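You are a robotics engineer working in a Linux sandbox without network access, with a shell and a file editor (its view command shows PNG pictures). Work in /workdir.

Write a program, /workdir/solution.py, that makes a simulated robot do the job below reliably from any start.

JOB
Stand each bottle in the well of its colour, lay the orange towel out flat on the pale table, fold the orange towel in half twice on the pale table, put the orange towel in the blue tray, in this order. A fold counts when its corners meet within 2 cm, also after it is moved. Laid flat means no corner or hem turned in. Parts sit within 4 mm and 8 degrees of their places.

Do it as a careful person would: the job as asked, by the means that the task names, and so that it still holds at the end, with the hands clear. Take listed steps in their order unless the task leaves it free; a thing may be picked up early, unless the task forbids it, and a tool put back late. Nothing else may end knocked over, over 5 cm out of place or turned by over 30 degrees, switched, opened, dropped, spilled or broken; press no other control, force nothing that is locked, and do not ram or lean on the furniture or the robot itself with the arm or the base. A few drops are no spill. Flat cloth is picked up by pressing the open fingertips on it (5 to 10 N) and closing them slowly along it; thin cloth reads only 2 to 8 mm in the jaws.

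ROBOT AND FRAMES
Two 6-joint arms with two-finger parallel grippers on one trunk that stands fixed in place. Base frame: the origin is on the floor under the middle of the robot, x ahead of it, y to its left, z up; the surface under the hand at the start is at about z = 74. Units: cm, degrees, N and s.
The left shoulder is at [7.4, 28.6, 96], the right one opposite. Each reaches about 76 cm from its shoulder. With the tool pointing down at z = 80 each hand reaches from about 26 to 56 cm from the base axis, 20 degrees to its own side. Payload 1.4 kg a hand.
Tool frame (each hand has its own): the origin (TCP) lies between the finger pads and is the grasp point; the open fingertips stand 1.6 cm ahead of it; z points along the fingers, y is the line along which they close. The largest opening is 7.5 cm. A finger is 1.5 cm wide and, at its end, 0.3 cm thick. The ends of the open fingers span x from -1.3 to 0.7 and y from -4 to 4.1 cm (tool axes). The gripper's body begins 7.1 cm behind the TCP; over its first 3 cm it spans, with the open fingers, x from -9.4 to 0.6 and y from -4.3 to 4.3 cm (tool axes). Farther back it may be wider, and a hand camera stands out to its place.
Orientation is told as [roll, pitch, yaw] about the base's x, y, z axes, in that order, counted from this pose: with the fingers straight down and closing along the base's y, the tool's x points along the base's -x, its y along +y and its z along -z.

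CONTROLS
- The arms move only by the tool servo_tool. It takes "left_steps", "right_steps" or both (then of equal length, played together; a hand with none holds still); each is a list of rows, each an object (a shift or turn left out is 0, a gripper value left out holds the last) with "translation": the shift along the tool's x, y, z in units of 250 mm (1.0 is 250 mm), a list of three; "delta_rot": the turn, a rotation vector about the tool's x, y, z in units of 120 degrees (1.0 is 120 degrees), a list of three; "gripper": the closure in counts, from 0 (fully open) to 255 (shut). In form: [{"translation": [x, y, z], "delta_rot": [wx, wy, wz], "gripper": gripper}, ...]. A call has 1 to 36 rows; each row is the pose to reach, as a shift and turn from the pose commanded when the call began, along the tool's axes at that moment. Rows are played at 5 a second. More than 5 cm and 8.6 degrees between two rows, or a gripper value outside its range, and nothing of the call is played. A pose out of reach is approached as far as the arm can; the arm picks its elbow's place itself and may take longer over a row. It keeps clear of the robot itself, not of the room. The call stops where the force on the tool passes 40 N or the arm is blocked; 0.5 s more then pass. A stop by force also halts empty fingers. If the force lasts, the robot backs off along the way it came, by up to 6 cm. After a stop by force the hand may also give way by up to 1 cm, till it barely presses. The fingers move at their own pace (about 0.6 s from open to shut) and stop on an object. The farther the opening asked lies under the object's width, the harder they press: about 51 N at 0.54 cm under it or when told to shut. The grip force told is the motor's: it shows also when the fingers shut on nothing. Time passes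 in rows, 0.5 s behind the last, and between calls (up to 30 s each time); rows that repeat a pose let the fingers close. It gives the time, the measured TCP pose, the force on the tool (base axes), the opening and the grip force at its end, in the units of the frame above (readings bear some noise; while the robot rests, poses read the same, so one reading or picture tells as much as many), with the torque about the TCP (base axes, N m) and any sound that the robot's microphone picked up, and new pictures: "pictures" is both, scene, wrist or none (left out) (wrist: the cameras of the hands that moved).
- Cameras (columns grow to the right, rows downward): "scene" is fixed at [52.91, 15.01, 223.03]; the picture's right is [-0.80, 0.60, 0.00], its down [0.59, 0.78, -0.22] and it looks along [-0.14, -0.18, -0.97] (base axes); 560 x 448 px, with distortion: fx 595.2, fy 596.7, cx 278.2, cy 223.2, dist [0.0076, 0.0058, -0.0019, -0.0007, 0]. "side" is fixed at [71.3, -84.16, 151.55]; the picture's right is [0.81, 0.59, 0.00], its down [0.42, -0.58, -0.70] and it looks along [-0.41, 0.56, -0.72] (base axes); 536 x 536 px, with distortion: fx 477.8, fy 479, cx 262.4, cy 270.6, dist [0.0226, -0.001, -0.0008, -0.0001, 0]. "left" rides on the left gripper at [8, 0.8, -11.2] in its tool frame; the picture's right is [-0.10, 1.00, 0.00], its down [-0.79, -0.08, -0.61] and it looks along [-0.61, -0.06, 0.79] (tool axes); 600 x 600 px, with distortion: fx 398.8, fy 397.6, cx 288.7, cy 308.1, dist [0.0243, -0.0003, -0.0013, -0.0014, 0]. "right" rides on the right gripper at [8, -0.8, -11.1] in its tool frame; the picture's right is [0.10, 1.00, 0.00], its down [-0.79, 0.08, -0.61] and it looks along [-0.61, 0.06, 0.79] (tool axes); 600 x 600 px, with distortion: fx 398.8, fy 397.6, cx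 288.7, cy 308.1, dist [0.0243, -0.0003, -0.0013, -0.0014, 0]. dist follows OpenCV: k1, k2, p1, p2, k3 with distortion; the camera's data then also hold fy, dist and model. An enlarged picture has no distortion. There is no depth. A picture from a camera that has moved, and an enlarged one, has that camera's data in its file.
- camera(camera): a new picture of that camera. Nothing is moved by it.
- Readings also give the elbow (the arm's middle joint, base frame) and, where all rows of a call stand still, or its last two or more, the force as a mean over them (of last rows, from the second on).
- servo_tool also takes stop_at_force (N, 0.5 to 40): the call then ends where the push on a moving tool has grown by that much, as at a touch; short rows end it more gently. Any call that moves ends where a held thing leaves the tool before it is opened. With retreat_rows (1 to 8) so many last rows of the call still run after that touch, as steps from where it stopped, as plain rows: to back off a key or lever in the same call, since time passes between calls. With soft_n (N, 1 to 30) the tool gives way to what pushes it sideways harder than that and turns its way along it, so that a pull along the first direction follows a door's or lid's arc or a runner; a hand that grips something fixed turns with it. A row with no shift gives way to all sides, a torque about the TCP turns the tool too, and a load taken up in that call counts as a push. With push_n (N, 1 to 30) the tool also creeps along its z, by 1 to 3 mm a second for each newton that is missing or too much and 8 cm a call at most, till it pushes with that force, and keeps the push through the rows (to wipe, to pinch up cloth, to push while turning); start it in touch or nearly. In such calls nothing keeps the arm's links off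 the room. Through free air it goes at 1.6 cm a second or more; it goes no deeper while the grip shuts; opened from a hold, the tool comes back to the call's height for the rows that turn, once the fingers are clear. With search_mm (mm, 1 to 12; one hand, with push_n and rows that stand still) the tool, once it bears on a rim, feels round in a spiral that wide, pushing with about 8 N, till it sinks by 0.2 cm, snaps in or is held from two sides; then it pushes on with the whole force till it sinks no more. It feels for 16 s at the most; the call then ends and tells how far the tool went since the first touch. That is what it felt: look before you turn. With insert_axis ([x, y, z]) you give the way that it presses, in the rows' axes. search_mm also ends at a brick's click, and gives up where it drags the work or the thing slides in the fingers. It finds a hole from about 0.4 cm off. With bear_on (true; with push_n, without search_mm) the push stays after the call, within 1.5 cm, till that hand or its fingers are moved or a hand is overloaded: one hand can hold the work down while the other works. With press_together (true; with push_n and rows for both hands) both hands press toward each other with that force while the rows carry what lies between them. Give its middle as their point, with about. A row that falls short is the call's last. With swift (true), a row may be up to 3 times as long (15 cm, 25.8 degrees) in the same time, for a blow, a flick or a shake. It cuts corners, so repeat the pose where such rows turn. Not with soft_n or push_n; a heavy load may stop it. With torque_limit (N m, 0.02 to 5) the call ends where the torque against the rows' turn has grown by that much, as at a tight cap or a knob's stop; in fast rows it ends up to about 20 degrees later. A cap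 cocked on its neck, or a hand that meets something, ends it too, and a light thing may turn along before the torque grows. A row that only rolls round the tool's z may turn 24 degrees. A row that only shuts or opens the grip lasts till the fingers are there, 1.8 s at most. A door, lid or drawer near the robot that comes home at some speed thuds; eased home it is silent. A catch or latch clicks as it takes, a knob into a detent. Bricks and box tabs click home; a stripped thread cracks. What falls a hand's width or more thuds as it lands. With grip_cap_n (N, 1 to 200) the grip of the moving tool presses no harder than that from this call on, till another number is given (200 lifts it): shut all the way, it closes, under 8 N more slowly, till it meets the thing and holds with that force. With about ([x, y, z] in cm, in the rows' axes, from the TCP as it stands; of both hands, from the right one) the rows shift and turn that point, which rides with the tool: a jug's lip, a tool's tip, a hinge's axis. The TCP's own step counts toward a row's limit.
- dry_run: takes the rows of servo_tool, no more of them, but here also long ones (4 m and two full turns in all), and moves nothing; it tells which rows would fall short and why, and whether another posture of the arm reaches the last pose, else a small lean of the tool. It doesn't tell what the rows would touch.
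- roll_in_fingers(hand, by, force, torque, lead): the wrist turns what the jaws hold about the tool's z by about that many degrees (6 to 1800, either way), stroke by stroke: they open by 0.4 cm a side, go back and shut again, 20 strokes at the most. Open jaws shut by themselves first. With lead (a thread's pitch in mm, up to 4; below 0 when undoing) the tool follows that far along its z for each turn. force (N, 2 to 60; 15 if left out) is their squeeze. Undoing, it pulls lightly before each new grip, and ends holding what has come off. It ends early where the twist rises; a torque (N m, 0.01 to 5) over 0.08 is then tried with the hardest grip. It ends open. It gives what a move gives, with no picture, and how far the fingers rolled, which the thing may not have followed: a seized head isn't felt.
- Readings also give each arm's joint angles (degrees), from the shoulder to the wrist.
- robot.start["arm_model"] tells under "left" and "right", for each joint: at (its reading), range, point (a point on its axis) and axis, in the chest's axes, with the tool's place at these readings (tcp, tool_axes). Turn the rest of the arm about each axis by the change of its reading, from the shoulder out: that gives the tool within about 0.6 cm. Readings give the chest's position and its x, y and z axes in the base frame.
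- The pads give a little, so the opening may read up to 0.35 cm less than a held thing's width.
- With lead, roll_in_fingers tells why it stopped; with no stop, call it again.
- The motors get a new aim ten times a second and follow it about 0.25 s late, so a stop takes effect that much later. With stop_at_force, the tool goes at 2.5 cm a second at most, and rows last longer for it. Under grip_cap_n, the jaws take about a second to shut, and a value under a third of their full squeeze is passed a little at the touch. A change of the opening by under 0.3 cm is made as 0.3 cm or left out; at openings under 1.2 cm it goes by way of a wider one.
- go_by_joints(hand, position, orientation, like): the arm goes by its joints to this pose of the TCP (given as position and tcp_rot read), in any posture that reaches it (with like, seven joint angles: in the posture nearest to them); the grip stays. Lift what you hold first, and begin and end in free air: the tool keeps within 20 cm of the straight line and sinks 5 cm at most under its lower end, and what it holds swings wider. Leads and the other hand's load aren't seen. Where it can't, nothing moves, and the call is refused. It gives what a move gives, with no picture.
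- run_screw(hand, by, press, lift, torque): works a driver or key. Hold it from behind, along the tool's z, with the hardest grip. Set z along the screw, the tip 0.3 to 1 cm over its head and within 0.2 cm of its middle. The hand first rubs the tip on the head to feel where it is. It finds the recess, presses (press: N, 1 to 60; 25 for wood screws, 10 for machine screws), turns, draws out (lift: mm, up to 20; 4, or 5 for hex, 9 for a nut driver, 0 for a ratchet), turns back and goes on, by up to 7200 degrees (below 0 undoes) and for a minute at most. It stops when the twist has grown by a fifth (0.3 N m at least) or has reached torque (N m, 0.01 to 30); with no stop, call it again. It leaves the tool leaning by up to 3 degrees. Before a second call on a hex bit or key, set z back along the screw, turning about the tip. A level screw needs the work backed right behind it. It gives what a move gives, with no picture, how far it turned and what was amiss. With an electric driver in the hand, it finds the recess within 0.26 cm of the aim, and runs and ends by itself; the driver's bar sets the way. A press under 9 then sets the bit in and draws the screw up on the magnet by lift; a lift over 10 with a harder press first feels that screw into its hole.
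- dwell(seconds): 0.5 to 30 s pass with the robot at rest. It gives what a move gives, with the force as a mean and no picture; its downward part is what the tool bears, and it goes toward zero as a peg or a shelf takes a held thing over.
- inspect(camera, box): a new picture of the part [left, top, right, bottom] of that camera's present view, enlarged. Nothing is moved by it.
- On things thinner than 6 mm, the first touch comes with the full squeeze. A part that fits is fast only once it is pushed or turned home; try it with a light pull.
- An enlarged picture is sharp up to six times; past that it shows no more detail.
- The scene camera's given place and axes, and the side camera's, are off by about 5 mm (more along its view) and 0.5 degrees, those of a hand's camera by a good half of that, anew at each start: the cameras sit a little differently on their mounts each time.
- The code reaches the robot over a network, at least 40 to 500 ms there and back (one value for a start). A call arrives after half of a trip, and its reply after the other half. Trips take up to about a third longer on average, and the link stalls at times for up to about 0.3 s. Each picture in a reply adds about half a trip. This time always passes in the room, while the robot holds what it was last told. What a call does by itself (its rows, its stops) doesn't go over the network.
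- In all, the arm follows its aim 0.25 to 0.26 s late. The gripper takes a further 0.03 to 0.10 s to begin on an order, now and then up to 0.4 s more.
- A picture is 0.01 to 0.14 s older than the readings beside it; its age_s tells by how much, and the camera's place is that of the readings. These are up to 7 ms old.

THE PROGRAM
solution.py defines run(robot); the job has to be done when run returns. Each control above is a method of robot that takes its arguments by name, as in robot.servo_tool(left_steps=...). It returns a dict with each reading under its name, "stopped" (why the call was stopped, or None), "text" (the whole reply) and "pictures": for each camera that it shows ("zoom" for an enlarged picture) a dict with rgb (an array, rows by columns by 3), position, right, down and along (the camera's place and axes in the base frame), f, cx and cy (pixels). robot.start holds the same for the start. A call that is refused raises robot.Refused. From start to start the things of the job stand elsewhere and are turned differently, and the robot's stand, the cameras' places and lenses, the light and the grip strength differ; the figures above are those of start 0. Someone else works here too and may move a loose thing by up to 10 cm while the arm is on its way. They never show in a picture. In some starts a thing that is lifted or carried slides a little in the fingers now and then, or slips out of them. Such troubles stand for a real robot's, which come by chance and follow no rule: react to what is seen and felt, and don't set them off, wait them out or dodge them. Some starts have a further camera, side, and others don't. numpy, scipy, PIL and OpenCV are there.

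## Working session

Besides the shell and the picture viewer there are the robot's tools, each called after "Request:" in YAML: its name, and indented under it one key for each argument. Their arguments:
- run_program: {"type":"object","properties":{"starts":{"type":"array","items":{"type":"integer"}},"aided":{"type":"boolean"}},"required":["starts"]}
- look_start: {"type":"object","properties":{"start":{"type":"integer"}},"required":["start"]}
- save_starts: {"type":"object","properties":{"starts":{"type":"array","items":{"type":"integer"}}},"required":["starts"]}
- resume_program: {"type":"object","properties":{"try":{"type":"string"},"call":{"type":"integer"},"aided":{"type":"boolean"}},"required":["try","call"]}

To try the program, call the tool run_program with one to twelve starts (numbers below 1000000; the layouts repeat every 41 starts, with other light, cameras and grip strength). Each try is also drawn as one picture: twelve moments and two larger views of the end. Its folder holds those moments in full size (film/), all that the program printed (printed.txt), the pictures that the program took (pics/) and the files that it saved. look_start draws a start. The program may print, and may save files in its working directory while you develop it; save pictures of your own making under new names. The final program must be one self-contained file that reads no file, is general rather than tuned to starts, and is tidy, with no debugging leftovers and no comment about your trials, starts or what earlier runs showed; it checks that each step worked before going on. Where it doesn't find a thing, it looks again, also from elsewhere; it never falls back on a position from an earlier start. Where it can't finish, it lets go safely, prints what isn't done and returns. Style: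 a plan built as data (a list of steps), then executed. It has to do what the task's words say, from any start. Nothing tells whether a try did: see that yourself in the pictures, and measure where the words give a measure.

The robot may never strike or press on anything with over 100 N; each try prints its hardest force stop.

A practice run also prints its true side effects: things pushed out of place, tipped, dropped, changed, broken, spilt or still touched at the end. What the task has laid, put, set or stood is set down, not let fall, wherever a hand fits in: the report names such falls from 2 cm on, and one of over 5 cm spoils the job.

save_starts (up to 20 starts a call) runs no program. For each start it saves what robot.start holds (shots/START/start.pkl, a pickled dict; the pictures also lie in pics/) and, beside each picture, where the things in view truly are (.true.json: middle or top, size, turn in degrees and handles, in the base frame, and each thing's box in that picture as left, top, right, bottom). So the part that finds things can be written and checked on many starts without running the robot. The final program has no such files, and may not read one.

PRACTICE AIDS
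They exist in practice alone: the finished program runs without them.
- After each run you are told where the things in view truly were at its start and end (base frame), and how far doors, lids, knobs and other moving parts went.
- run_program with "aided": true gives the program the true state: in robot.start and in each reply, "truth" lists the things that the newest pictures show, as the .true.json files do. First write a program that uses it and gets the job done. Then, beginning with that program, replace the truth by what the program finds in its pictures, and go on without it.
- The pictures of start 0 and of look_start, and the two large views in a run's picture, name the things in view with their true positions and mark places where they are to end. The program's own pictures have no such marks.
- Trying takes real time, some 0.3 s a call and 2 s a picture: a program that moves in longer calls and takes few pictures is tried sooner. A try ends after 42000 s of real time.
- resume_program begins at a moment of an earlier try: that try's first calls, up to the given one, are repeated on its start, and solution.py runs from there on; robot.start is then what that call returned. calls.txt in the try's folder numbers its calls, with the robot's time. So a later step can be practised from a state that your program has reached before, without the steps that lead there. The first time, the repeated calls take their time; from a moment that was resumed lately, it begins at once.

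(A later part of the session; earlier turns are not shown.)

```bash
cd /workdir; cat dev/v.py | head -40; cat > /tmp/t33.py <<'EOF'
import sys,os,glob,re,pickle; sys.path.insert(0,'/workdir/dev'); os.chdir('/tmp')
from v import views
from off import *
out=[]
def add(name,towel,vs):
    sheet=fit_sheet(towel)
    ends=[edge_between(*sheet.corners[p]) for p in ([3,0],[1,2])]
    for v,end,side in zip(vs,ends,(1,-1)):
        xs,ys=np.meshgrid(np.arange(-2,6,0.1),side*np.arange(-7,7,0.1))
        px=v.pixel(placed(end,np.stack([xs,ys,0*xs+0.5],-1)))
        out.append((name+'LR'[side<0],sample(v.rgb,px).astype(np.uint8),sample(coloured(v,'orange',1.1),px)))
for d in sorted(sum((glob.glob(f'/workdir/runs/{r}_*') for r in ('080','081','085','089','090','091')),[])):
    run=os.path.basename(d);L=open(d+'/log.txt').read().split('\n');num=lambda l:int(l[1:l.index(' ')])
    steps=[i for i,l in enumerate(L) if 'STEP' in l]+[len(L)-1];V=None
    for a,b in zip(steps,steps[1:]):
        if 'put the towel in' not in L[a]: continue
        dr=[num(l) for l in L[a:b] if 'dragged' in l]
        if not dr or any('TROUBLE' in l for l in L[a:b]): continue
        V=V or views(run);z=[v for v in V if v.n<=num(L[a]) and v.name=='scene'][-1];vs=[v for v in V if v.n>dr[0]][:2]
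        if [v.name for v in vs]!=['left','right']: continue
        add(run[1:3]+'/'+run.split('start')[1],find_towel(z,nothing,4*LAYER),vs)
o=Off('092_start32')
add('92/32a',find_towel(o.view(309),nothing,4*LAYER),[o.view(318)]);add('92/32b',find_towel(o.view(326),nothing,4*LAYER),[o.view(335),o.view(336)])
pickle.dump(out,open('/tmp/ll.pkl','wb'));print(len(out))
EOF
time python3 /tmp/t33.py; cat > /tmp/t34.py <<'EOF'
import pickle,cv2,numpy as np
out=pickle.load(open('/tmp/ll.pkl','rb'))
out.sort(key=lambda o:-o[2][20:120,25:50].mean())
ims=[]
for n,im,m in out[:24]:
    im=cv2.resize(im,None,fx=2.5,fy=2.5);cv2.rectangle(im,(80,182),(110,257),(0,0,255));cv2.line(im,(50,0),(50,350),(0,255,0));ims.append(cv2.putText(im,n,(5,20),0,0.6,(0,255,0),2))
    print(n,*('%.2f'%m[a:b,c:d].mean() for a,b,c,d in((73,103,32,44),(73,103,26,38),(73,113,26,38),(30,110,26,40),(25,55,30,44))))
cv2.imwrite('/workdir/viz/a.jpg',np.vstack([np.hstack(ims[i:i+8]) for i in range(0,24,8)])[...,::-1])
EOF
python3 /tmp/t34.py
```

```text
#!/usr/bin/env python3
# v.py run cols size first last [name]: views from views.pkl
import sys,glob,cv2
sys.path.insert(0,'/workdir/dev')
from common import *
def views(run):
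    import sol
    out=[]
    with open(f'/workdir/runs/{run}/views.pkl','rb') as f:
        while True:
            try: d=pickle.load(f)
            except EOFError: break
            v=sol.View(cv2.imdecode(d['jpg'],1),d['K'],sol.Pose(*d['pose']));v.balance=d['balance'];v.n=d['n'];v.name=d['name'];v.truth=d['truth'];v.tools={h:sol.Pose(*p) for h,p in d['tools'].items()};v.openings=d['openings'];out.append(v)
    return out
if __name__=='__main__':
    a=sys.argv;V=[v for v in views(a[1]) if int(a[4])<=v.n<=int(a[5]) and (len(a)<7 or v.name in a[6:])]
    montage([v.rgb for v in V],int(a[2]),'/workdir/viz/a.jpg',[v.n for v in V],int(a[3]));print(len(V))Traceback (most recent call last):
  File "/tmp/t33.py", line 21, in <module>
    add(run[1:3]+'/'+run.split('start')[1],find_towel(z,nothing,4*LAYER),vs)
                                           ~~~~~~~~~~^^^^^^^^^^^^^^^^^^^
  File "/workdir/dev/sol.py", line 1635, in find_towel
    raise Trouble("the orange towel is not in sight")
sol.Trouble: the orange towel is not in sight

real	0m0.909s
user	0m0.858s
sys	0m0.185s
Traceback (most recent call last):
  File "/tmp/t34.py", line 2, in <module>
    out=pickle.load(open('/tmp/ll.pkl','rb'))
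                    ~~~~^^^^^^^^^^^^^^^^^^^^
FileNotFoundError: [Errno 2] No such file or directory: '/tmp/ll.pkl'
```

View /workdir/viz/a.jpg

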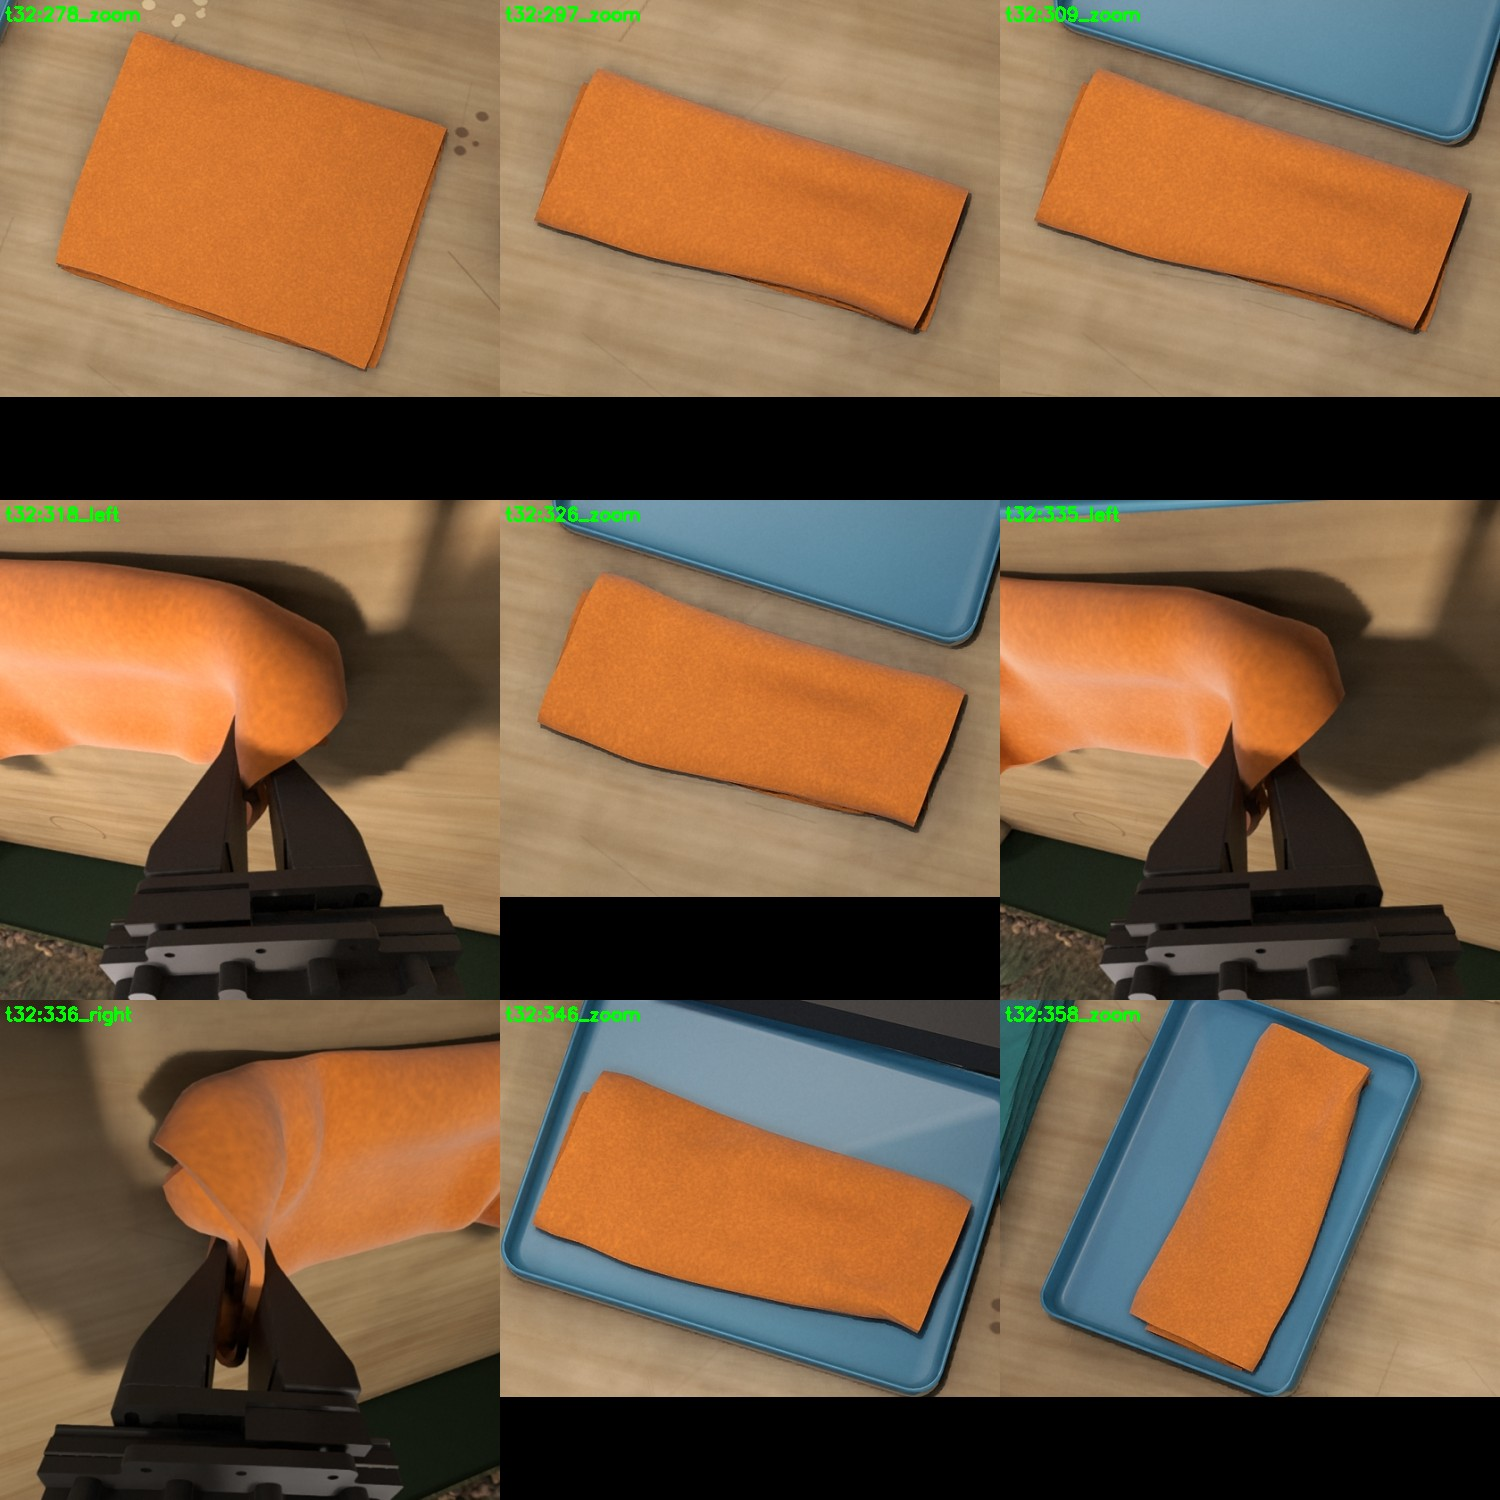

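```bash
cd /workdir; sed -i "s/^        add(run\[1:3\]+\(.*\)$/        with contextlib.suppress(Trouble): add(run[1:3]+\1/" /tmp/t33.py; sed -i "s/z=\[v for v in V if v.n<=num(L\[a\]) and v.name=='scene'\]\[-1\]/tw=[num(l) for l in L[:a] if 'TOWEL area' in l][-1];z=[v for v in V if v.n<=tw and v.name=='scene'][-1]/" /tmp/t33.py; time python3 /tmp/t33.py && python3 /tmp/t34.py
```

```text
97
80/7L 0.99 0.84 0.65 0.63 0.39
92/32aL 0.44 0.01 0.01 0.03 0.00
92/32bL 0.25 0.00 0.00 0.01 0.00
80/7R 0.03 0.00 0.00 0.09 0.10
80/5R 0.16 0.00 0.00 0.05 0.02
80/10R 0.05 0.00 0.00 0.06 0.08
85/64L 0.07 0.00 0.00 0.00 0.00
80/10L 0.08 0.00 0.00 0.00 0.00
90/102L 0.00 0.00 0.00 0.00 0.03
85/61R 0.00 0.00 0.00 0.00 0.00
91/111L 0.00 0.00 0.00 0.00 0.00
89/84L 0.02 0.00 0.00 0.00 0.00
89/91L 0.00 0.00 0.00 0.00 0.00
89/87L 0.01 0.00 0.00 0.00 0.00
89/94L 0.00 0.00 0.00 0.00 0.00
85/55R 0.00 0.00 0.00 0.00 0.00
85/58R 0.00 0.00 0.00 0.00 0.00
89/93R 0.10 0.00 0.00 0.01 0.00
85/41L 0.00 0.00 0.00 0.00 0.00
85/55L 0.00 0.00 0.00 0.00 0.00
91/106R 0.00 0.00 0.00 0.00 0.00
85/65L 0.00 0.00 0.00 0.00 0.00
89/83R 0.00 0.00 0.00 0.00 0.00
85/69L 0.00 0.00 0.00 0.00 0.00
real	0m22.582s
user	0m21.457s
sys	0m0.968s
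```

View /workdir/viz/a.jpg

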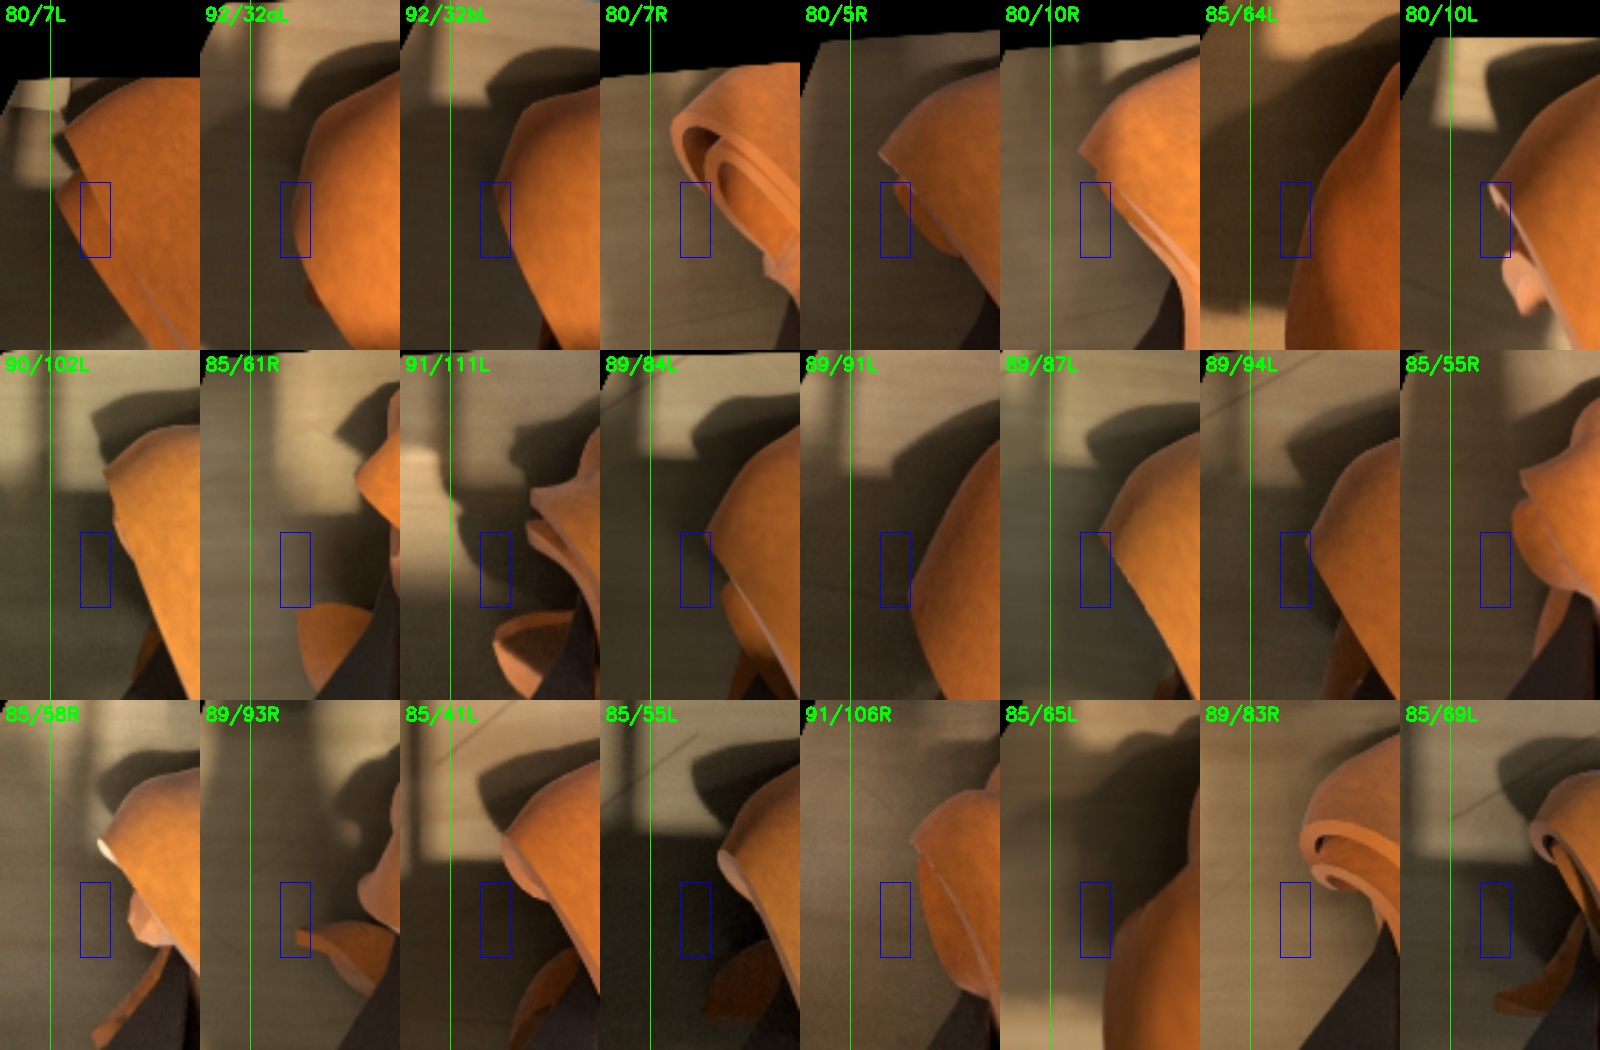

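```bash
cd /workdir; grep -n "put the towel in" -A32 runs/081_start17/log.txt | grep -v " mv " | cut -c1-170 | head -20; python3 - <<'EOF'
import sys; sys.path.insert(0,'/workdir/dev')
from v import views
print([(v.n,v.name) for v in views('081_start17') if v.n>=464])
EOF
ls runs | grep -E "^08[2-8]" | tr '\n' ' '
```

```text
840:[466 904s] STEP put the towel in the tray 1
841-[466 904s] take corners 2.77 {'left': (np.float64(-3.0), array([ 0.19, -0.27, -0.94])), 'right': (np.float64(-4.0), array([ 0.12,  0.25, -0.96]))}
846-[469 911s] confirm left 2.5 102 0
847-[469 911s] confirm left -2.5 72 0
848-[470 911s] confirm right 2.5 100 0
849-[470 911s] confirm right -2.5 71 0
854-[473 922s] dragged [array([ 0.52, -0.22, -1.39]), array([ 0.03, -0.15, -1.28])] [1.46, 1.13]
857-[474 923s] layers [1.38, 0.97] [array([ 0.17, -0.06,  1.08]), array([0.14, 0.12, 1.25])]
858-[474 923s]   carry [('l', array([49.52,  4.44, 83.  ]), array([0., 0., 0.])), ('r', array([ 48.66, -13.92,  83.  ]), array([0., 0., 0.]))] 0.02
859-[474 923s]   carry [('l', array([45.53,  4.63, 84.  ]), array([0., 0., 0.])), ('r', array([ 44.66, -13.73,  84.  ]), array([0., 0., 0.]))] 0.04
860-[474 923s]   carry [('l', array([32.96,  2.56, 84.  ]), array([0., 0., 0.])), ('r', array([ 32.46, -15.82,  84.  ]), array([0., 0., 0.]))] 0.26
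863-[475 927s]   carry [('l', array([30.46,  2.63, 80.  ]), array([0., 0., 0.])), ('r', array([ 29.97, -15.75,  80.  ]), array([0., 0., 0.]))] 0.41
864-[475 927s]   carry [('l', array([28.46,  2.68, 77.2 ]), array([ 0., 15., -0.])), ('r', array([ 27.97, -15.7 ,  77.2 ]), array([ 0., 15.,  0.]))] 5.48
865-[475 927s]   carry [('l', array([27.96,  2.7 , 76.6 ]), array([ 0., 15., -0.])), ('r', array([ 27.47, -15.68,  76.6 ]), array([ 0., 15.,  0.]))] 6.14
[(465, 'scene'), (466, 'scene'), (469, 'left'), (470, 'right'), (481, 'scene'), (483, 'left'), (485, 'left'), (486, 'scene'), (487, 'scene'), (490, 'scene'), (498, 'scene'), (499, 'scene'), (509, 'left'), (511, 'left'), (513, 'left'), (527, 'scene'), (535, 'right'), (537, 'right'), (550, 'scene'), (556, 'scene'), (557, 'scene'), (566, 'left'), (568, 'left'), (581, 'scene'), (597, 'scene'), (598, 'scene'), (601, 'left'), (602, 'right'), (615, 'scene'), (616, 'scene'), (625, 'scene'), (626, 'scene'), (634, 'scene'), (635, 'scene'), (644, 'scene'), (645, 'scene'), (653, 'scene'), (654, 'scene'), (657, 'left'), (658, 'right'), (665, 'scene'), (672, 'scene'), (673, 'scene')]
082_start0 082_start18 082_start19 082_start20 082_start21 082_start23 082_start24 082_start25 082_start26 082_start27 082_start28 082_start29 084_start0 085_start41 085_start55 085_start58 085_start59 085_start61 085_start64 085_start65 085_start66 085_start67 085_start68 085_start69 085_start70 
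```

```bash
cd /workdir; cat > /tmp/t35.py <<'EOF'
import sys; sys.path.insert(0,'/workdir/dev')
from off import *
o=Off('092_start31');ims=[]
for z in (355,387,399):
    v=o.view(z);room=Room();room.towel=find_towel(v,nothing,4*LAYER);room.top=find_top(v,room.towel,4*LAYER);sheet=fit_sheet(room.towel);pose=sheet.pose
    print(z,sheet.sides,sheet.ragged,norm(corner_reach(room.towel.points, pose, 2.6) - corner_reach(room.top.points, pose)))
    im=v.rgb.copy()
    for L,c,h in((room.towel,(0,255,0),0.7*2.4),(room.top,(0,0,255),2.4)): cv2.polylines(im,[v.pixel(at_height(L.points,TABLE_Z+h)).astype(np.int32)],True,c,1)
    ims.append(np.vstack([v.rgb,im]))
Image.fromarray(np.hstack(ims)).save('/workdir/viz/a.png')
EOF
python3 /tmp/t35.py
```

```text
355 [29.52 11.08 29.02 10.7 ] 0.7266870226641422 [1.09 0.86 0.71 0.33]
387 [27.63 11.51 29.03 10.6 ] 1.8831079492337237 [0.49 1.79 0.68 0.33]
399 [ 9.11 28.35 11.67 29.27] 3.5987375161701767 [1.29 0.25 0.15 0.22]
```

View /workdir/viz/a.png

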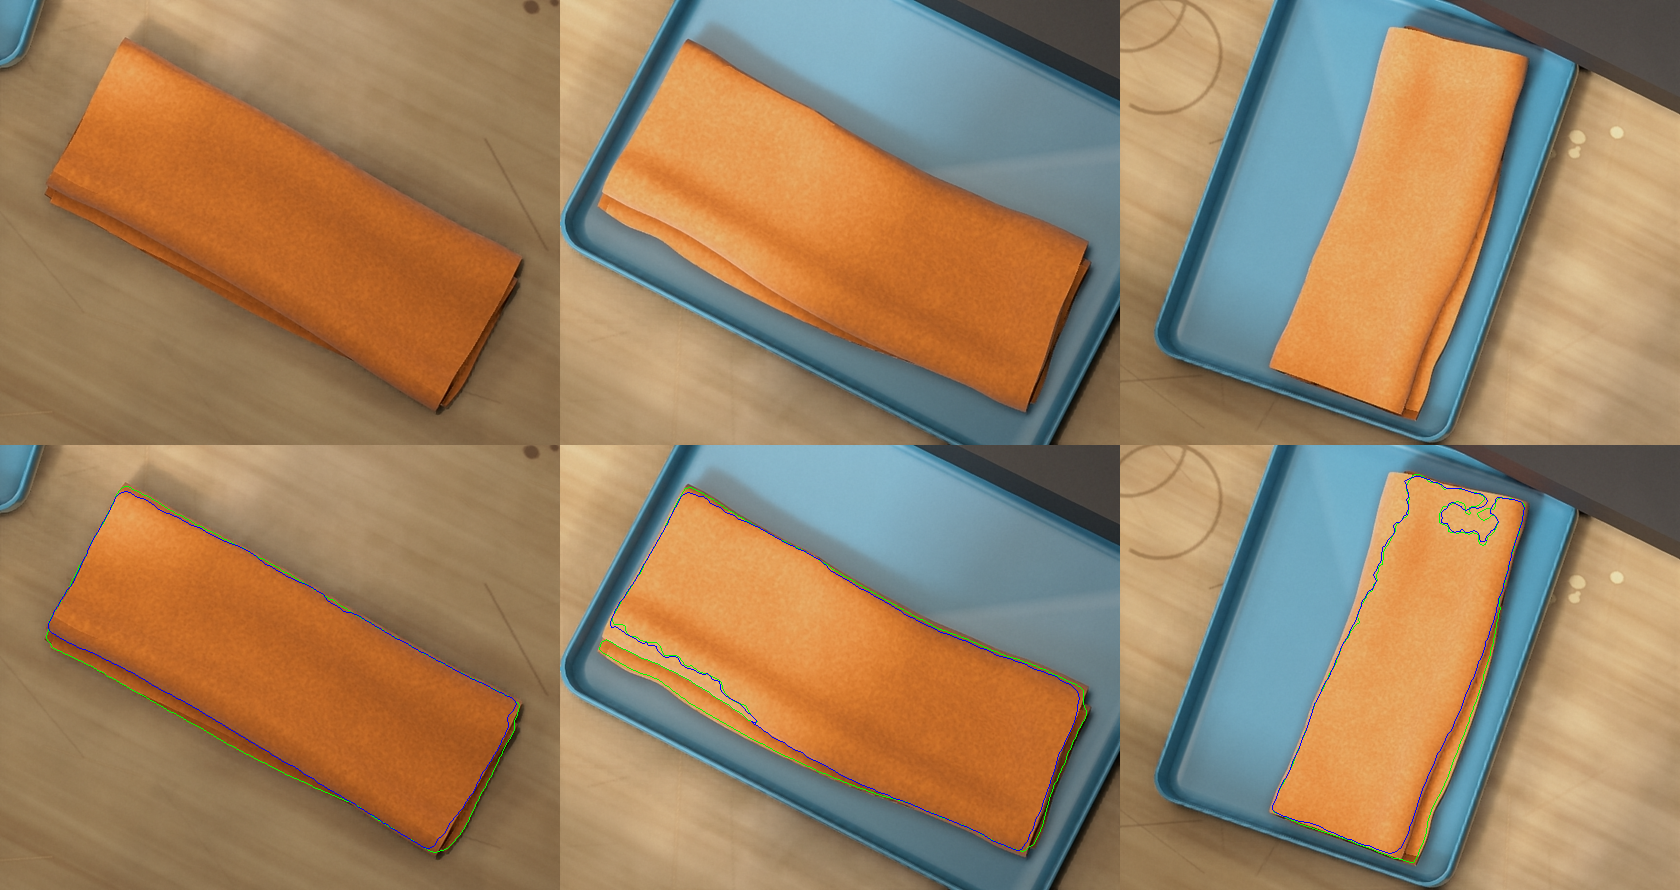

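```bash
cd /workdir; cat > /tmp/t36.py <<'EOF'
import sys; sys.path.insert(0,'/workdir/dev')
from off import *
o=Off('092_start31');print(o.rig.balance)
for z,pts in ((399,[(270,40),(265,70),(255,110),(345,70),(300,200),(200,350),(80,400),(450,300),(500,200),(60,100),(150,200)]),(387,[(60,190),(110,215),(80,170),(250,200),(400,330),(100,350),(250,420)]),(355,[(125,80),(300,250),(100,350),(450,80)])):
    v=o.view(z);t=tint(v)
    for x,y in pts: print(z,(x,y),blurred(v.rgb,1.5)[y,x].round(),'hue %.0f sat %.2f'%(bearing(t[y-2:y+3,x-2:x+3].mean((0,1))),norm(t[y-2:y+3,x-2:x+3].mean((0,1)))),coloured(v,'orange')[y,x],wooden(v)[y,x])
EOF
python3 /tmp/t36.py; grep -n 'coloured(view, "orange"' src/p[0-9]*.py | cut -c1-150
```

```text
{'scene': array([1.31, 1.34, 1.34]), 'left': array([1.11, 1.12, 1.14]), 'right': array([1.07, 1.06, 1.05])}
399 (270, 40) [229. 178. 126.] hue 55 sat 0.31 False True
399 (265, 70) [230. 177. 117.] hue 59 sat 0.37 False True
399 (255, 110) [229. 170. 109.] hue 56 sat 0.42 False True
399 (345, 70) [229. 169. 101.] hue 60 sat 0.47 False True
399 (300, 200) [230. 165.  94.] hue 60 sat 0.52 True False
399 (200, 350) [229. 147.  74.] hue 58 sat 0.68 True False
399 (80, 400) [132. 103.  70.] hue 59 sat 0.33 False True
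399 (450, 300) [208. 174. 129.] hue 61 sat 0.23 False True
399 (500, 200) [212. 177. 129.] hue 63 sat 0.25 False True
399 (60, 100) [207. 175. 129.] hue 64 sat 0.24 False True
399 (150, 200) [113. 166. 189.] hue -155 sat 0.47 False False
387 (60, 190) [231. 176. 111.] hue 61 sat 0.42 False True
387 (110, 215) [229. 169. 103.] hue 59 sat 0.45 True False
387 (80, 170) [224. 135.  62.] hue 57 sat 0.77 True False
387 (250, 200) [230. 151.  78.] hue 58 sat 0.64 True False
387 (400, 330) [177.  95.  36.] hue 56 sat 0.96 True False
387 (100, 350) [199. 166. 125.] hue 60 sat 0.22 False True
387 (250, 420) [157. 130.  98.] hue 59 sat 0.22 False True
355 (125, 80) [230. 154.  80.] hue 58 sat 0.63 True False
355 (300, 250) [192. 104.  39.] hue 57 sat 0.97 True False
355 (100, 350) [153. 127.  89.] hue 64 sat 0.28 False True
355 (450, 80) [161. 134.  97.] hue 63 sat 0.25 False True
src/p4_see.py:51:            & (view.rgb[..., 1] * view.balance[1] > 55) & ~coloured(view, "orange"))
src/p4_see.py:272:    hidden = hidden | coloured(view, "orange") | behind_plate(view)
src/p5_bottles.py:78:    room.cloth = where(coloured(view, "orange") & broad_patches(view, "orange"))
src/p6_towel_see.py:15:    orange = coloured(view, "orange")
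src/p6_towel_see.py:51:    cloth = mask_from_above(view, coloured(view, "orange"), grid, z)
src/p6_towel_see.py:88:    pale = morph(coloured(view, "orange", 0.85), cv2.MORPH_OPEN, 1)
src/p6_towel_see.py:89:    for part in patches(morph(coloured(view, "orange"), cv2.MORPH_OPEN, 3), 1500):
src/p8_towel.py:140:    cloth = coloured(view, "orange", 1.1) & (view.rgb[..., 0] > 110)
src/p8_towel.py:721:    dbg("left lying", side, np.mean(sample(coloured(view, "orange", 1.1), view.pixel(probes))))  #dbg
src/p8_towel.py:722:    return np.mean(sample(coloured(view, "orange", 1.1), view.pixel(probes))) > 0.3
```

```bash
cd /workdir; cp dev/sol.py dev/sol_old.py; cat > /tmp/e2.py <<'EOF'
import sys; sys.path.insert(0,'/workdir/dev')
from ed import *
sub('p4_see','''def coloured(view, colour, strength=1.0):
    hue, tolerance, least = HUES[colour]
    # Where strong light overexposes the towel, it pales and turns yellowish.
    tints, glare = tint(view), np.clip((view.rgb[..., 0] - 225.0) / 15, 0, 1) * (colour == "orange")
''','''def overexposure(view):
    """From 0 to 1, how near the red of each pixel is to the most that the camera gives."""
    red = view.rgb[..., 0].astype(np.float32)
    return np.clip((red - np.clip(np.percentile(red[::4, ::4], 99.5), 220, 245) + 20) / 15, 0, 1)


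def coloured(view, colour, strength=1.0):
    hue, tolerance, least = HUES[colour]
    # Where strong light overexposes the towel, it pales and turns yellowish.
    tints, glare = tint(view), overexposure(view) if colour == "orange" else 0
''')
sub('p8_towel','np.linspace(1.2, 2.4, 7)','np.linspace(0.6, 1.8, 7)')
EOF
python3 /tmp/e2.py; python3 dev/build.py all; cp final_092.py solution.py; python3 /tmp/t35.py; cat > /tmp/t37.py <<'EOF'
import sys,os,glob,pickle; sys.path.insert(0,'/workdir/dev'); os.chdir('/tmp')
from v import views
from sol import *
import sol,sol_old
res=[]
for d in sorted(sum((glob.glob(f'/workdir/runs/{r}_*') for r in sys.argv[2:]),[])):
    run=os.path.basename(d);mine=[]
    for v in views(run):
        c=np.percentile(v.rgb[::4,::4,0],99.5)
        if c>=244 or c<203 or v.n<20: continue
        a,b=(morph(m.coloured(v,'orange'),cv2.MORPH_OPEN,2) for m in (sol_old,sol))
        add=b&~a
        if add.sum()>150:
            im=v.rgb.copy();im[add]=(255,0,255);mine.append((int(add.sum()),run,v.n,v.name,c,np.hstack([cv2.resize(x,(300,300)) for x in(v.rgb,im)])))
    for kind in (True,False): res+=sorted([m for m in mine if (m[3]=='scene')==kind],key=lambda m:-m[0])[:1]
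pickle.dump(res,open(sys.argv[1],'wb'))
EOF
time (python3 /tmp/t37.py /tmp/g1.pkl 085 089 & python3 /tmp/t37.py /tmp/g2.pkl 090 091; wait); python3 - <<'EOF'
import pickle,cv2,numpy as np
r=sorted(pickle.load(open('/tmp/g1.pkl','rb'))+pickle.load(open('/tmp/g2.pkl','rb')),key=lambda m:-m[0])
r=[m for m in r if m[3]=='scene'][:9]+[m for m in r if m[3]!='scene'][:6]
for m in r: print(m[:5])
ims=[m[5] for m in r]
while len(ims)%3: ims.append(0*ims[0])
cv2.imwrite('/workdir/viz/a.jpg',np.vstack([np.hstack(ims[i:i+3]) for i in range(0,len(ims),3)])[...,::-1])
EOF
```

```text
2916 lines
355 [29.52 11.09 29.03 10.7 ] 0.7220775257502686 [1.1  0.86 0.71 0.33]
387 [27.73 11.57 29.03 10.4 ] 1.0265383547678717 [0.49 0.92 0.68 0.31]
399 [10.24 28.   11.66 29.27] 0.9756794300614267 [1.36 0.27 0.15 0.43]
(1020, '090_start82', 243, 'scene', np.float64(215.0))
(314, '090_start95', 383, 'scene', np.float64(235.0))
(199, '090_start90', 398, 'scene', np.float64(208.60499999999956))
(182, '089_start94', 436, 'scene', np.float64(238.0))
(13950, '089_start86', 245, 'left', np.float64(234.0))
(13344, '085_start41', 321, 'right', np.float64(227.0))
(11924, '090_start98', 362, 'left', np.float64(229.0))
(10546, '089_start93', 158, 'right', np.float64(231.0))
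(10385, '085_start55', 225, 'right', np.float64(235.0))
(9840, '091_start125', 246, 'left', np.float64(230.0))
real	1m2.076s
user	1m44.610s
sys	0m3.668s
```

View /workdir/viz/a.jpg

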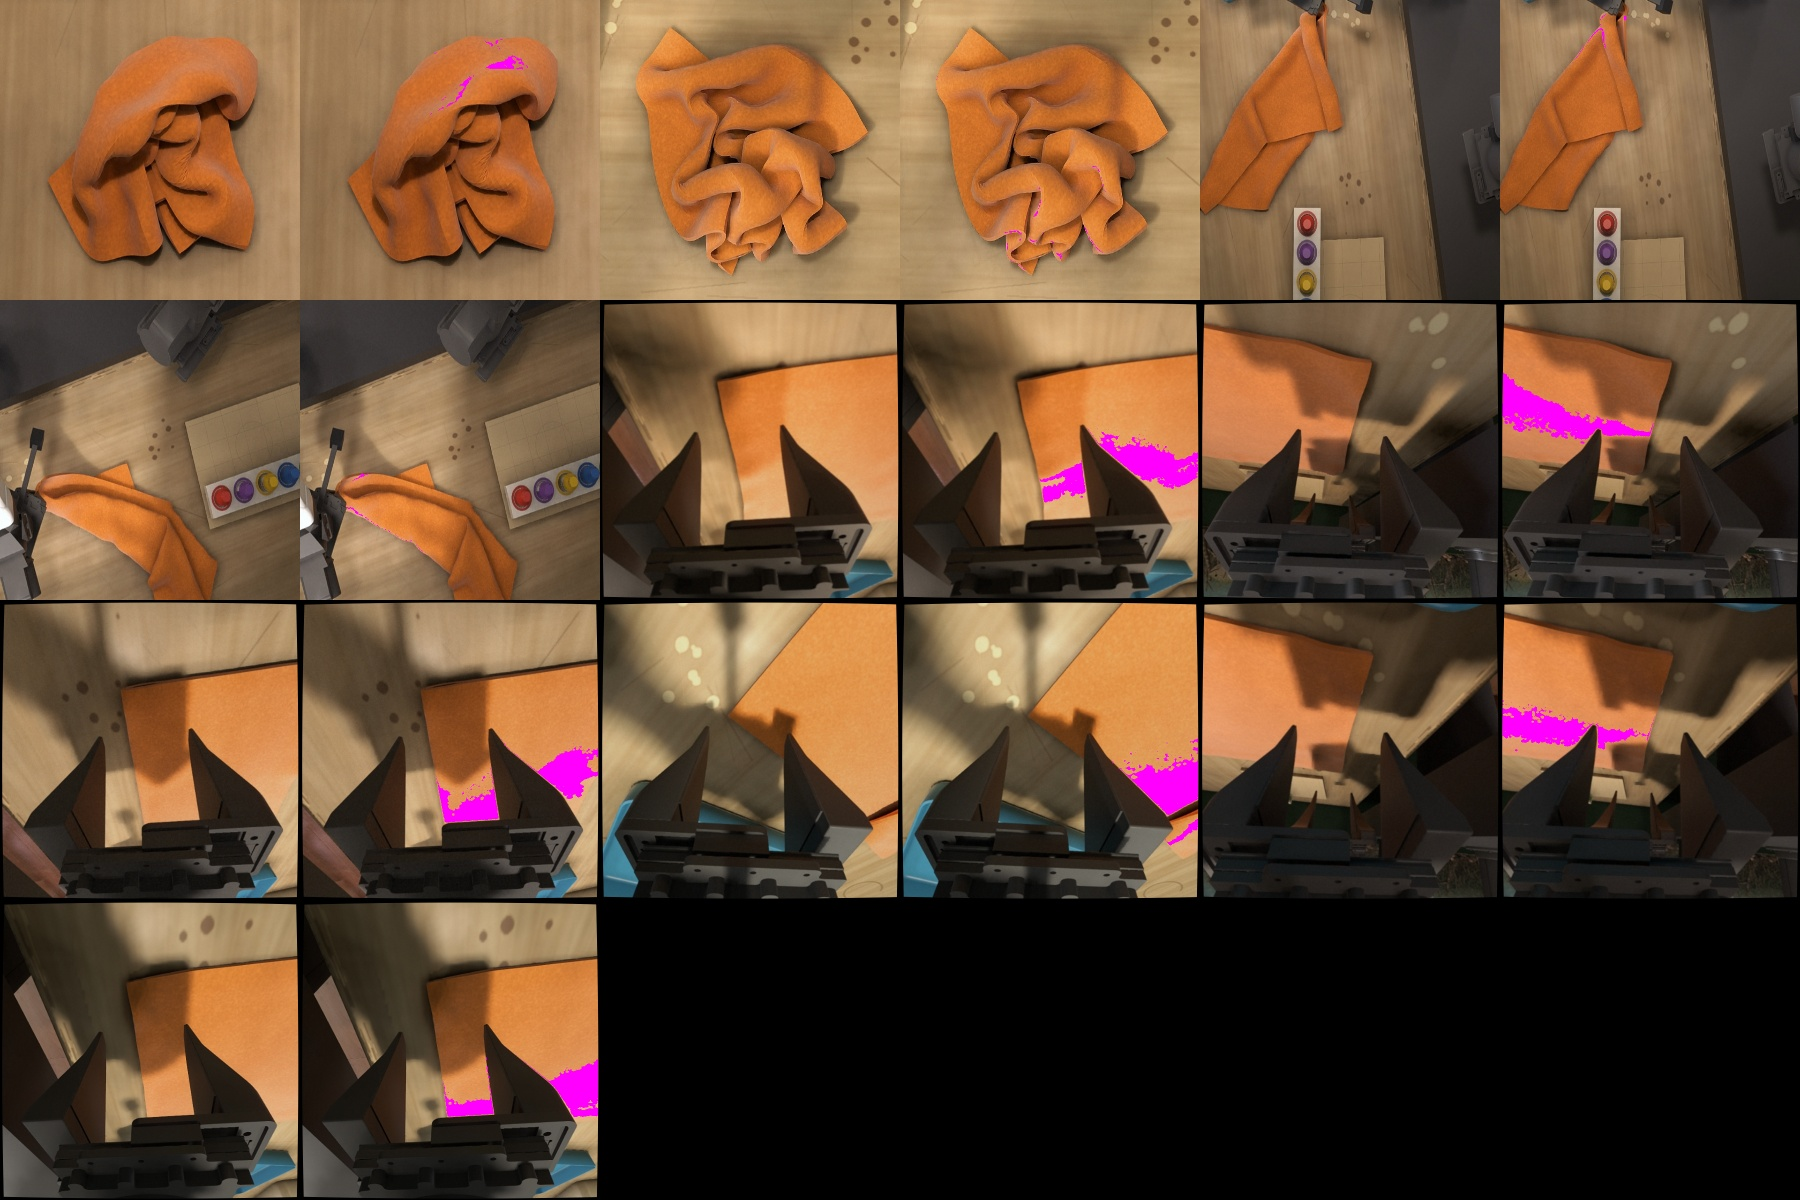

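```bash
cd /workdir; cat > /tmp/e3.py <<'EOF'
import sys; sys.path.insert(0,'/workdir/dev')
from ed import *
sub('p8_towel','''    with contextlib.suppress(Trouble):
        room.tray = see_tray(rig, rig.look(TABLE.corners()))
    if not tray_is_at(room, tray, 2):
        raise Trouble("the tray is not where it was")
''','''    confirm_tray(rig, room)
''')
sub('p8_towel','''def move_tray(rig, room, goal):''','''def break_off(room, thing, point):
    """Break off because a thing seems to have left a point, unless it was found there again after that."""
    if all(norm(point - doubted) > 1 for doubted in room.doubted):
        room.doubted.append(point)
        raise Trouble(f"the {thing} is not where it was")


def confirm_tray(rig, room):
    """Make sure that the tray still stands as it did, though a hovering hand hides a part of it."""
    view = rig.look_around(room.tray.p, 26)
    for depth, wrong in ((2, wooden(view)), (-2.4, coloured(view, "pale blue"))):
        probes = placed(room.tray, TRAY_RIM * (1 - 2 * depth / TRAY_SIZE) + 2.8 * UP)
        wrong = sample(morph(wrong & ~behind_plate(view), cv2.MORPH_OPEN, 2), view.pixel(probes)) > 0.5
        dbg("confirm tray", depth, np.sum(wrong & ~behind_arms(rig, probes)))  #dbg
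        if np.sum(wrong & ~behind_arms(rig, probes)) > 3:
            break_off(room, "tray", room.tray.p)


def move_tray(rig, room, goal):''')
sub('p8_towel','''            raise Trouble("the towel is not where it was")''','''            break_off(room, "towel", point)''')
sub('p8_towel','''def see_tray(rig, view):
    return find_tray(view, behind_arms(rig, view.table_points()))


''','')
sub('p8_towel','''first_found(partial(see_tray, rig), [whole], views_from_elsewhere(rig, room))''','''first_found(partial(find_tray, hidden=hidden), [whole], views_from_elsewhere(rig, room))''')
sub('p4_see','''    hidden = hidden | coloured(view, "orange") | behind_plate(view)''','''    hidden = hidden(view.table_points()) | coloured(view, "orange") | behind_plate(view)''')
sub('p4_see','''        self.bottles, self.calibrated = {}, False''','''        self.bottles, self.doubted, self.calibrated = {}, [], False''')
EOF
python3 /tmp/e3.py; grep -n "see_tray\|find_tray" src/*.py | cut -c1-140; python3 dev/build.py all; cp final_092.py solution.py; grep -l "tray is not where" runs/*/log.txt; cat > /tmp/t38.py <<'EOF'
import sys,os,glob,re,pickle; sys.path.insert(0,'/workdir/dev'); os.chdir('/tmp')
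from v import views
from sol import *
import sol
for d in sorted(sum((glob.glob(f'/workdir/runs/{r}_*') for r in sys.argv[1:]),[])):
    run=os.path.basename(d);L=open(d+'/log.txt').read().split('\n');num=lambda l:int(l[1:l.index(' ')]);V=None;out=[]
    for i,l in enumerate(L):
        if '] tray grip' not in l: continue
        V=V or views(run);t=[m for m in (re.match(r'\[\d+ \d+s\] tray [\d.]+ \[(.*)\] ([-\d.]+)',x) for x in L[:i]) if m][-1]
        pose=frame([float(x) for x in t.group(1).split()],float(t.group(2)));v=[v for v in V if v.n>num(l)][0]
        class R: scene=v; arms={h:type('A',(),{'pose':p}) for h,p in v.tools.items()}; look_around=staticmethod(lambda *a:v)
        row=[]
        for sh in ((0,0,0),(3.2,0,0),(-3.2,0,0),(0,3.2,0),(0,-3.2,0)):
            got=[];sol.dbg=lambda *a:got.append(int(a[2]));sol.break_off=lambda *a:0
            room=Room();room.tray=shifted(pose,pose.R@sh);confirm_tray(R,room);row.append('%d,%d'%tuple(got))
        out.append(row[0]+' ('+' '.join(row[1:])+')')
    print(run,*out,sep=' | ')
EOF
(python3 /tmp/t38.py 085 089 > /tmp/o1 & python3 /tmp/t38.py 090 091 > /tmp/o2; wait); cat /tmp/o1 /tmp/o2 | cut -c1-170
```

```text
src/p4_see.py:275:def find_tray(view, hidden):
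src/p8_towel.py:20:        room.tray = first_found(partial(find_tray, hidden=hidden), [whole], views_from_elsewhere(rig, room))
2927 lines
runs/081_start20/log.txt
085_start41 | 0,0 (14,6 1,12 3,12 14,3) | 0,0 (13,7 0,11 0,7 12,3)
085_start55 | 0,0 (1,12 14,12 7,12 14,12) | 0,0 (0,7 14,2 9,6 6,5) | 0,0 (12,0 0,10 0,4 8,0)
085_start58 | 0,0 (1,5 7,4 14,6 8,12) | 0,0 (14,0 0,11 0,7 11,0)
085_start59
085_start61 | 0,0 (10,6 6,7 0,12 14,0) | 0,0 (7,7 8,6 0,12 14,0) | 0,0 (13,8 14,3 0,2 3,0)
085_start64 | 0,0 (2,9 14,3 14,5 6,12) | 0,0 (14,5 14,12 6,2 6,8)
085_start65 | 0,0 (8,12 14,6 14,1 2,12) | 0,0 (8,6 9,6 14,0 1,12) | 0,0 (12,11 14,4 0,3 4,4)
085_start66 | 0,0 (12,5 4,8 7,12 14,1) | 0,0 (14,0 0,11 0,8 10,0)
085_start67 | 0,0 (14,9 7,12 4,12 9,5) | 0,0 (5,5 6,7 3,6 11,2) | 0,0 (14,5 9,11 0,6 13,0)
085_start68 | 0,0 (14,3 6,9 2,9 13,0) | 0,0 (4,5 6,3 11,6 9,7) | 0,0 (14,0 0,12 0,4 7,1)
085_start69 | 0,0 (4,2 1,4 2,12 14,9) | 0,0 (13,3 7,10 0,5 6,0)
085_start70 | 0,0 (14,5 5,12 3,13 14,3) | 0,0 (14,4 4,12 7,13 14,1) | 0,0 (12,5 9,10 0,5 7,0)
089_start59
089_start83 | 0,0 (14,5 3,12 2,12 14,6) | 0,0 (13,2 3,10 0,0 1,0)
089_start84 | 0,0 (10,2 4,6 7,11 14,6) | 0,0 (10,9 14,6 0,4 5,0)
089_start85
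089_start86 | 0,0 (7,5 4,6 8,6 8,4) | 0,0 (14,2 3,11 0,0 2,0)
089_start87 | 0,0 (10,7 8,7 0,12 14,0) | 0,0 (14,6 7,12 2,12 14,1) | 0,0 (14,0 0,12 0,4 9,0)
089_start88 | 0,0 (14,12 14,12 14,12 8,12) | 0,0 (9,7 10,6 11,4 7,7) | 0,0 (14,0 0,10 0,7 10,10)
089_start89 | 0,0 (14,9 12,12 1,12 14,1) | 0,0 (14,0 0,9 0,5 10,0)
089_start91 | 0,0 (14,9 12,12 2,12 14,3) | 0,0 (14,0 0,10 0,4 11,0)
089_start92 | 0,0 (11,8 11,7 0,12 14,0) | 0,0 (14,0 7,11 0,6 8,0)
089_start93 | 0,0 (14,3 1,12 1,12 14,6) | 0,0 (14,2 4,11 0,5 6,0)
089_start94 | 0,0 (14,12 12,12 11,7 6,12) | 0,0 (2,4 4,3 13,5 9,8) | 0,0 (12,0 0,3 0,3 3,0)
090_start101 | 0,0 (10,6 7,8 7,6 10,3) | 0,0 (11,0 0,6 0,7 8,0)
090_start102 | 0,0 (14,3 4,12 5,12 14,3) | 0,0 (14,5 3,12 5,12 14,6) | 0,0 (10,11 14,6 0,4 6,0)
090_start103 | 0,0 (6,5 0,6 3,13 14,0) | 0,0 (11,0 0,6 0,6 11,0)
090_start104 | 0,0 (6,4 5,6 14,7 13,7) | 0,0 (14,0 0,11 0,3 8,0)
090_start59
090_start82 | 0,0 (8,2 0,6 4,12 14,4) | 0,0 (13,3 0,10 0,2 2,0)
090_start90 | 0,0 (14,6 6,12 6,12 14,2) | 0,0 (14,6 7,12 4,12 14,2) | 0,0 (14,0 0,11 0,4 4,4)
090_start95 | 0,0 (14,2 1,12 5,12 14,5) | 0,0 (7,11 14,5 0,5 6,0)
090_start96 | 0,0 (3,12 14,9 3,12 14,3) | 0,0 (14,9 0,9 0,12 14,0) | 0,0 (13,0 7,8 0,8 10,0)
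090_start97 | 0,0 (14,4 0,10 5,12 14,4) | 0,0 (14,3 5,11 0,5 7,0)
090_start98 | 0,0 (2,3 4,3 10,12 14,8) | 0,0 (14,5 6,6 0,5 4,0)
090_start99 | 0,0 (6,3 1,5 9,12 14,3) | 0,0 (14,0 0,5 0,2 2,5)
091_start105
091_start106 | 0,0 (5,12 14,5 14,2 6,12) | 0,0 (5,7 14,5 14,2 4,12) | 0,0 (11,12 14,7 0,4 5,6)
091_start107 | 0,0 (6,3 2,5 11,12 14,5) | 0,0 (14,0 0,7 0,4 5,0)
091_start108 | 0,0 (6,12 14,9 7,5 4,11) | 0,0 (5,12 14,2 13,6 8,10) | 0,0 (14,5 14,7 0,4 7,0)
091_start109 | 0,0 (14,0 0,12 3,9 13,4) | 0,0 (3,7 5,2 11,5 7,8) | 0,0 (9,0 0,11 0,8 10,0)
091_start110 | 0,0 (6,4 2,5 2,12 14,5) | 0,0 (12,0 0,10 0,7 10,0)
091_start111 | 0,0 (14,5 6,12 3,12 14,2) | 0,0 (11,5 5,9 5,12 14,0) | 0,0 (14,3 6,12 0,5 7,0)
091_start123 | 0,0 (14,6 1,12 4,12 14,3) | 0,0 (14,3 6,11 0,1 3,0)
091_start124 | 0,0 (14,4 5,12 2,12 14,6) | 0,0 (14,2 0,11 0,8 12,0)
091_start125 | 0,0 (1,7 9,3 14,1 4,12) | 0,0 (8,2 0,7 6,12 14,1) | 0,0 (13,3 13,9 0,3 4,0)
091_start126 | 0,0 (14,5 3,12 6,12 14,2) | 0,0 (14,12 14,12 0,2 5,0)
091_start127 | 0,0 (10,5 5,6 9,9 14,6) | 0,0 (14,0 10,12 0,6 7,0)
```

```bash
cd /workdir; python3 - <<'EOF'
import glob,os
fs=sorted(glob.glob('/workdir/runs/092_start39/pics/*.png'),key=lambda f:int(os.path.basename(f).split('_')[0]))
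n=[(int(os.path.basename(f).split('_')[0]),f[:-4].split('_')[-1]) for f in fs]
z=[b[0] for a,b in zip(n,n[1:]) if b[1]=='zoom' and a[1]=='scene']
print(z)
open('/tmp/z','w').write(','.join(map(str,z[-36:])))
EOF
python3 dev/m1.py 6 280 092_start39:$(cat /tmp/z)
```

```text
[28, 155, 258, 302, 321, 340, 408, 427, 445, 537, 608, 626, 644, 697, 727, 771, 789, 807, 825, 835, 844, 854, 863, 881, 899, 911, 930, 942]
```

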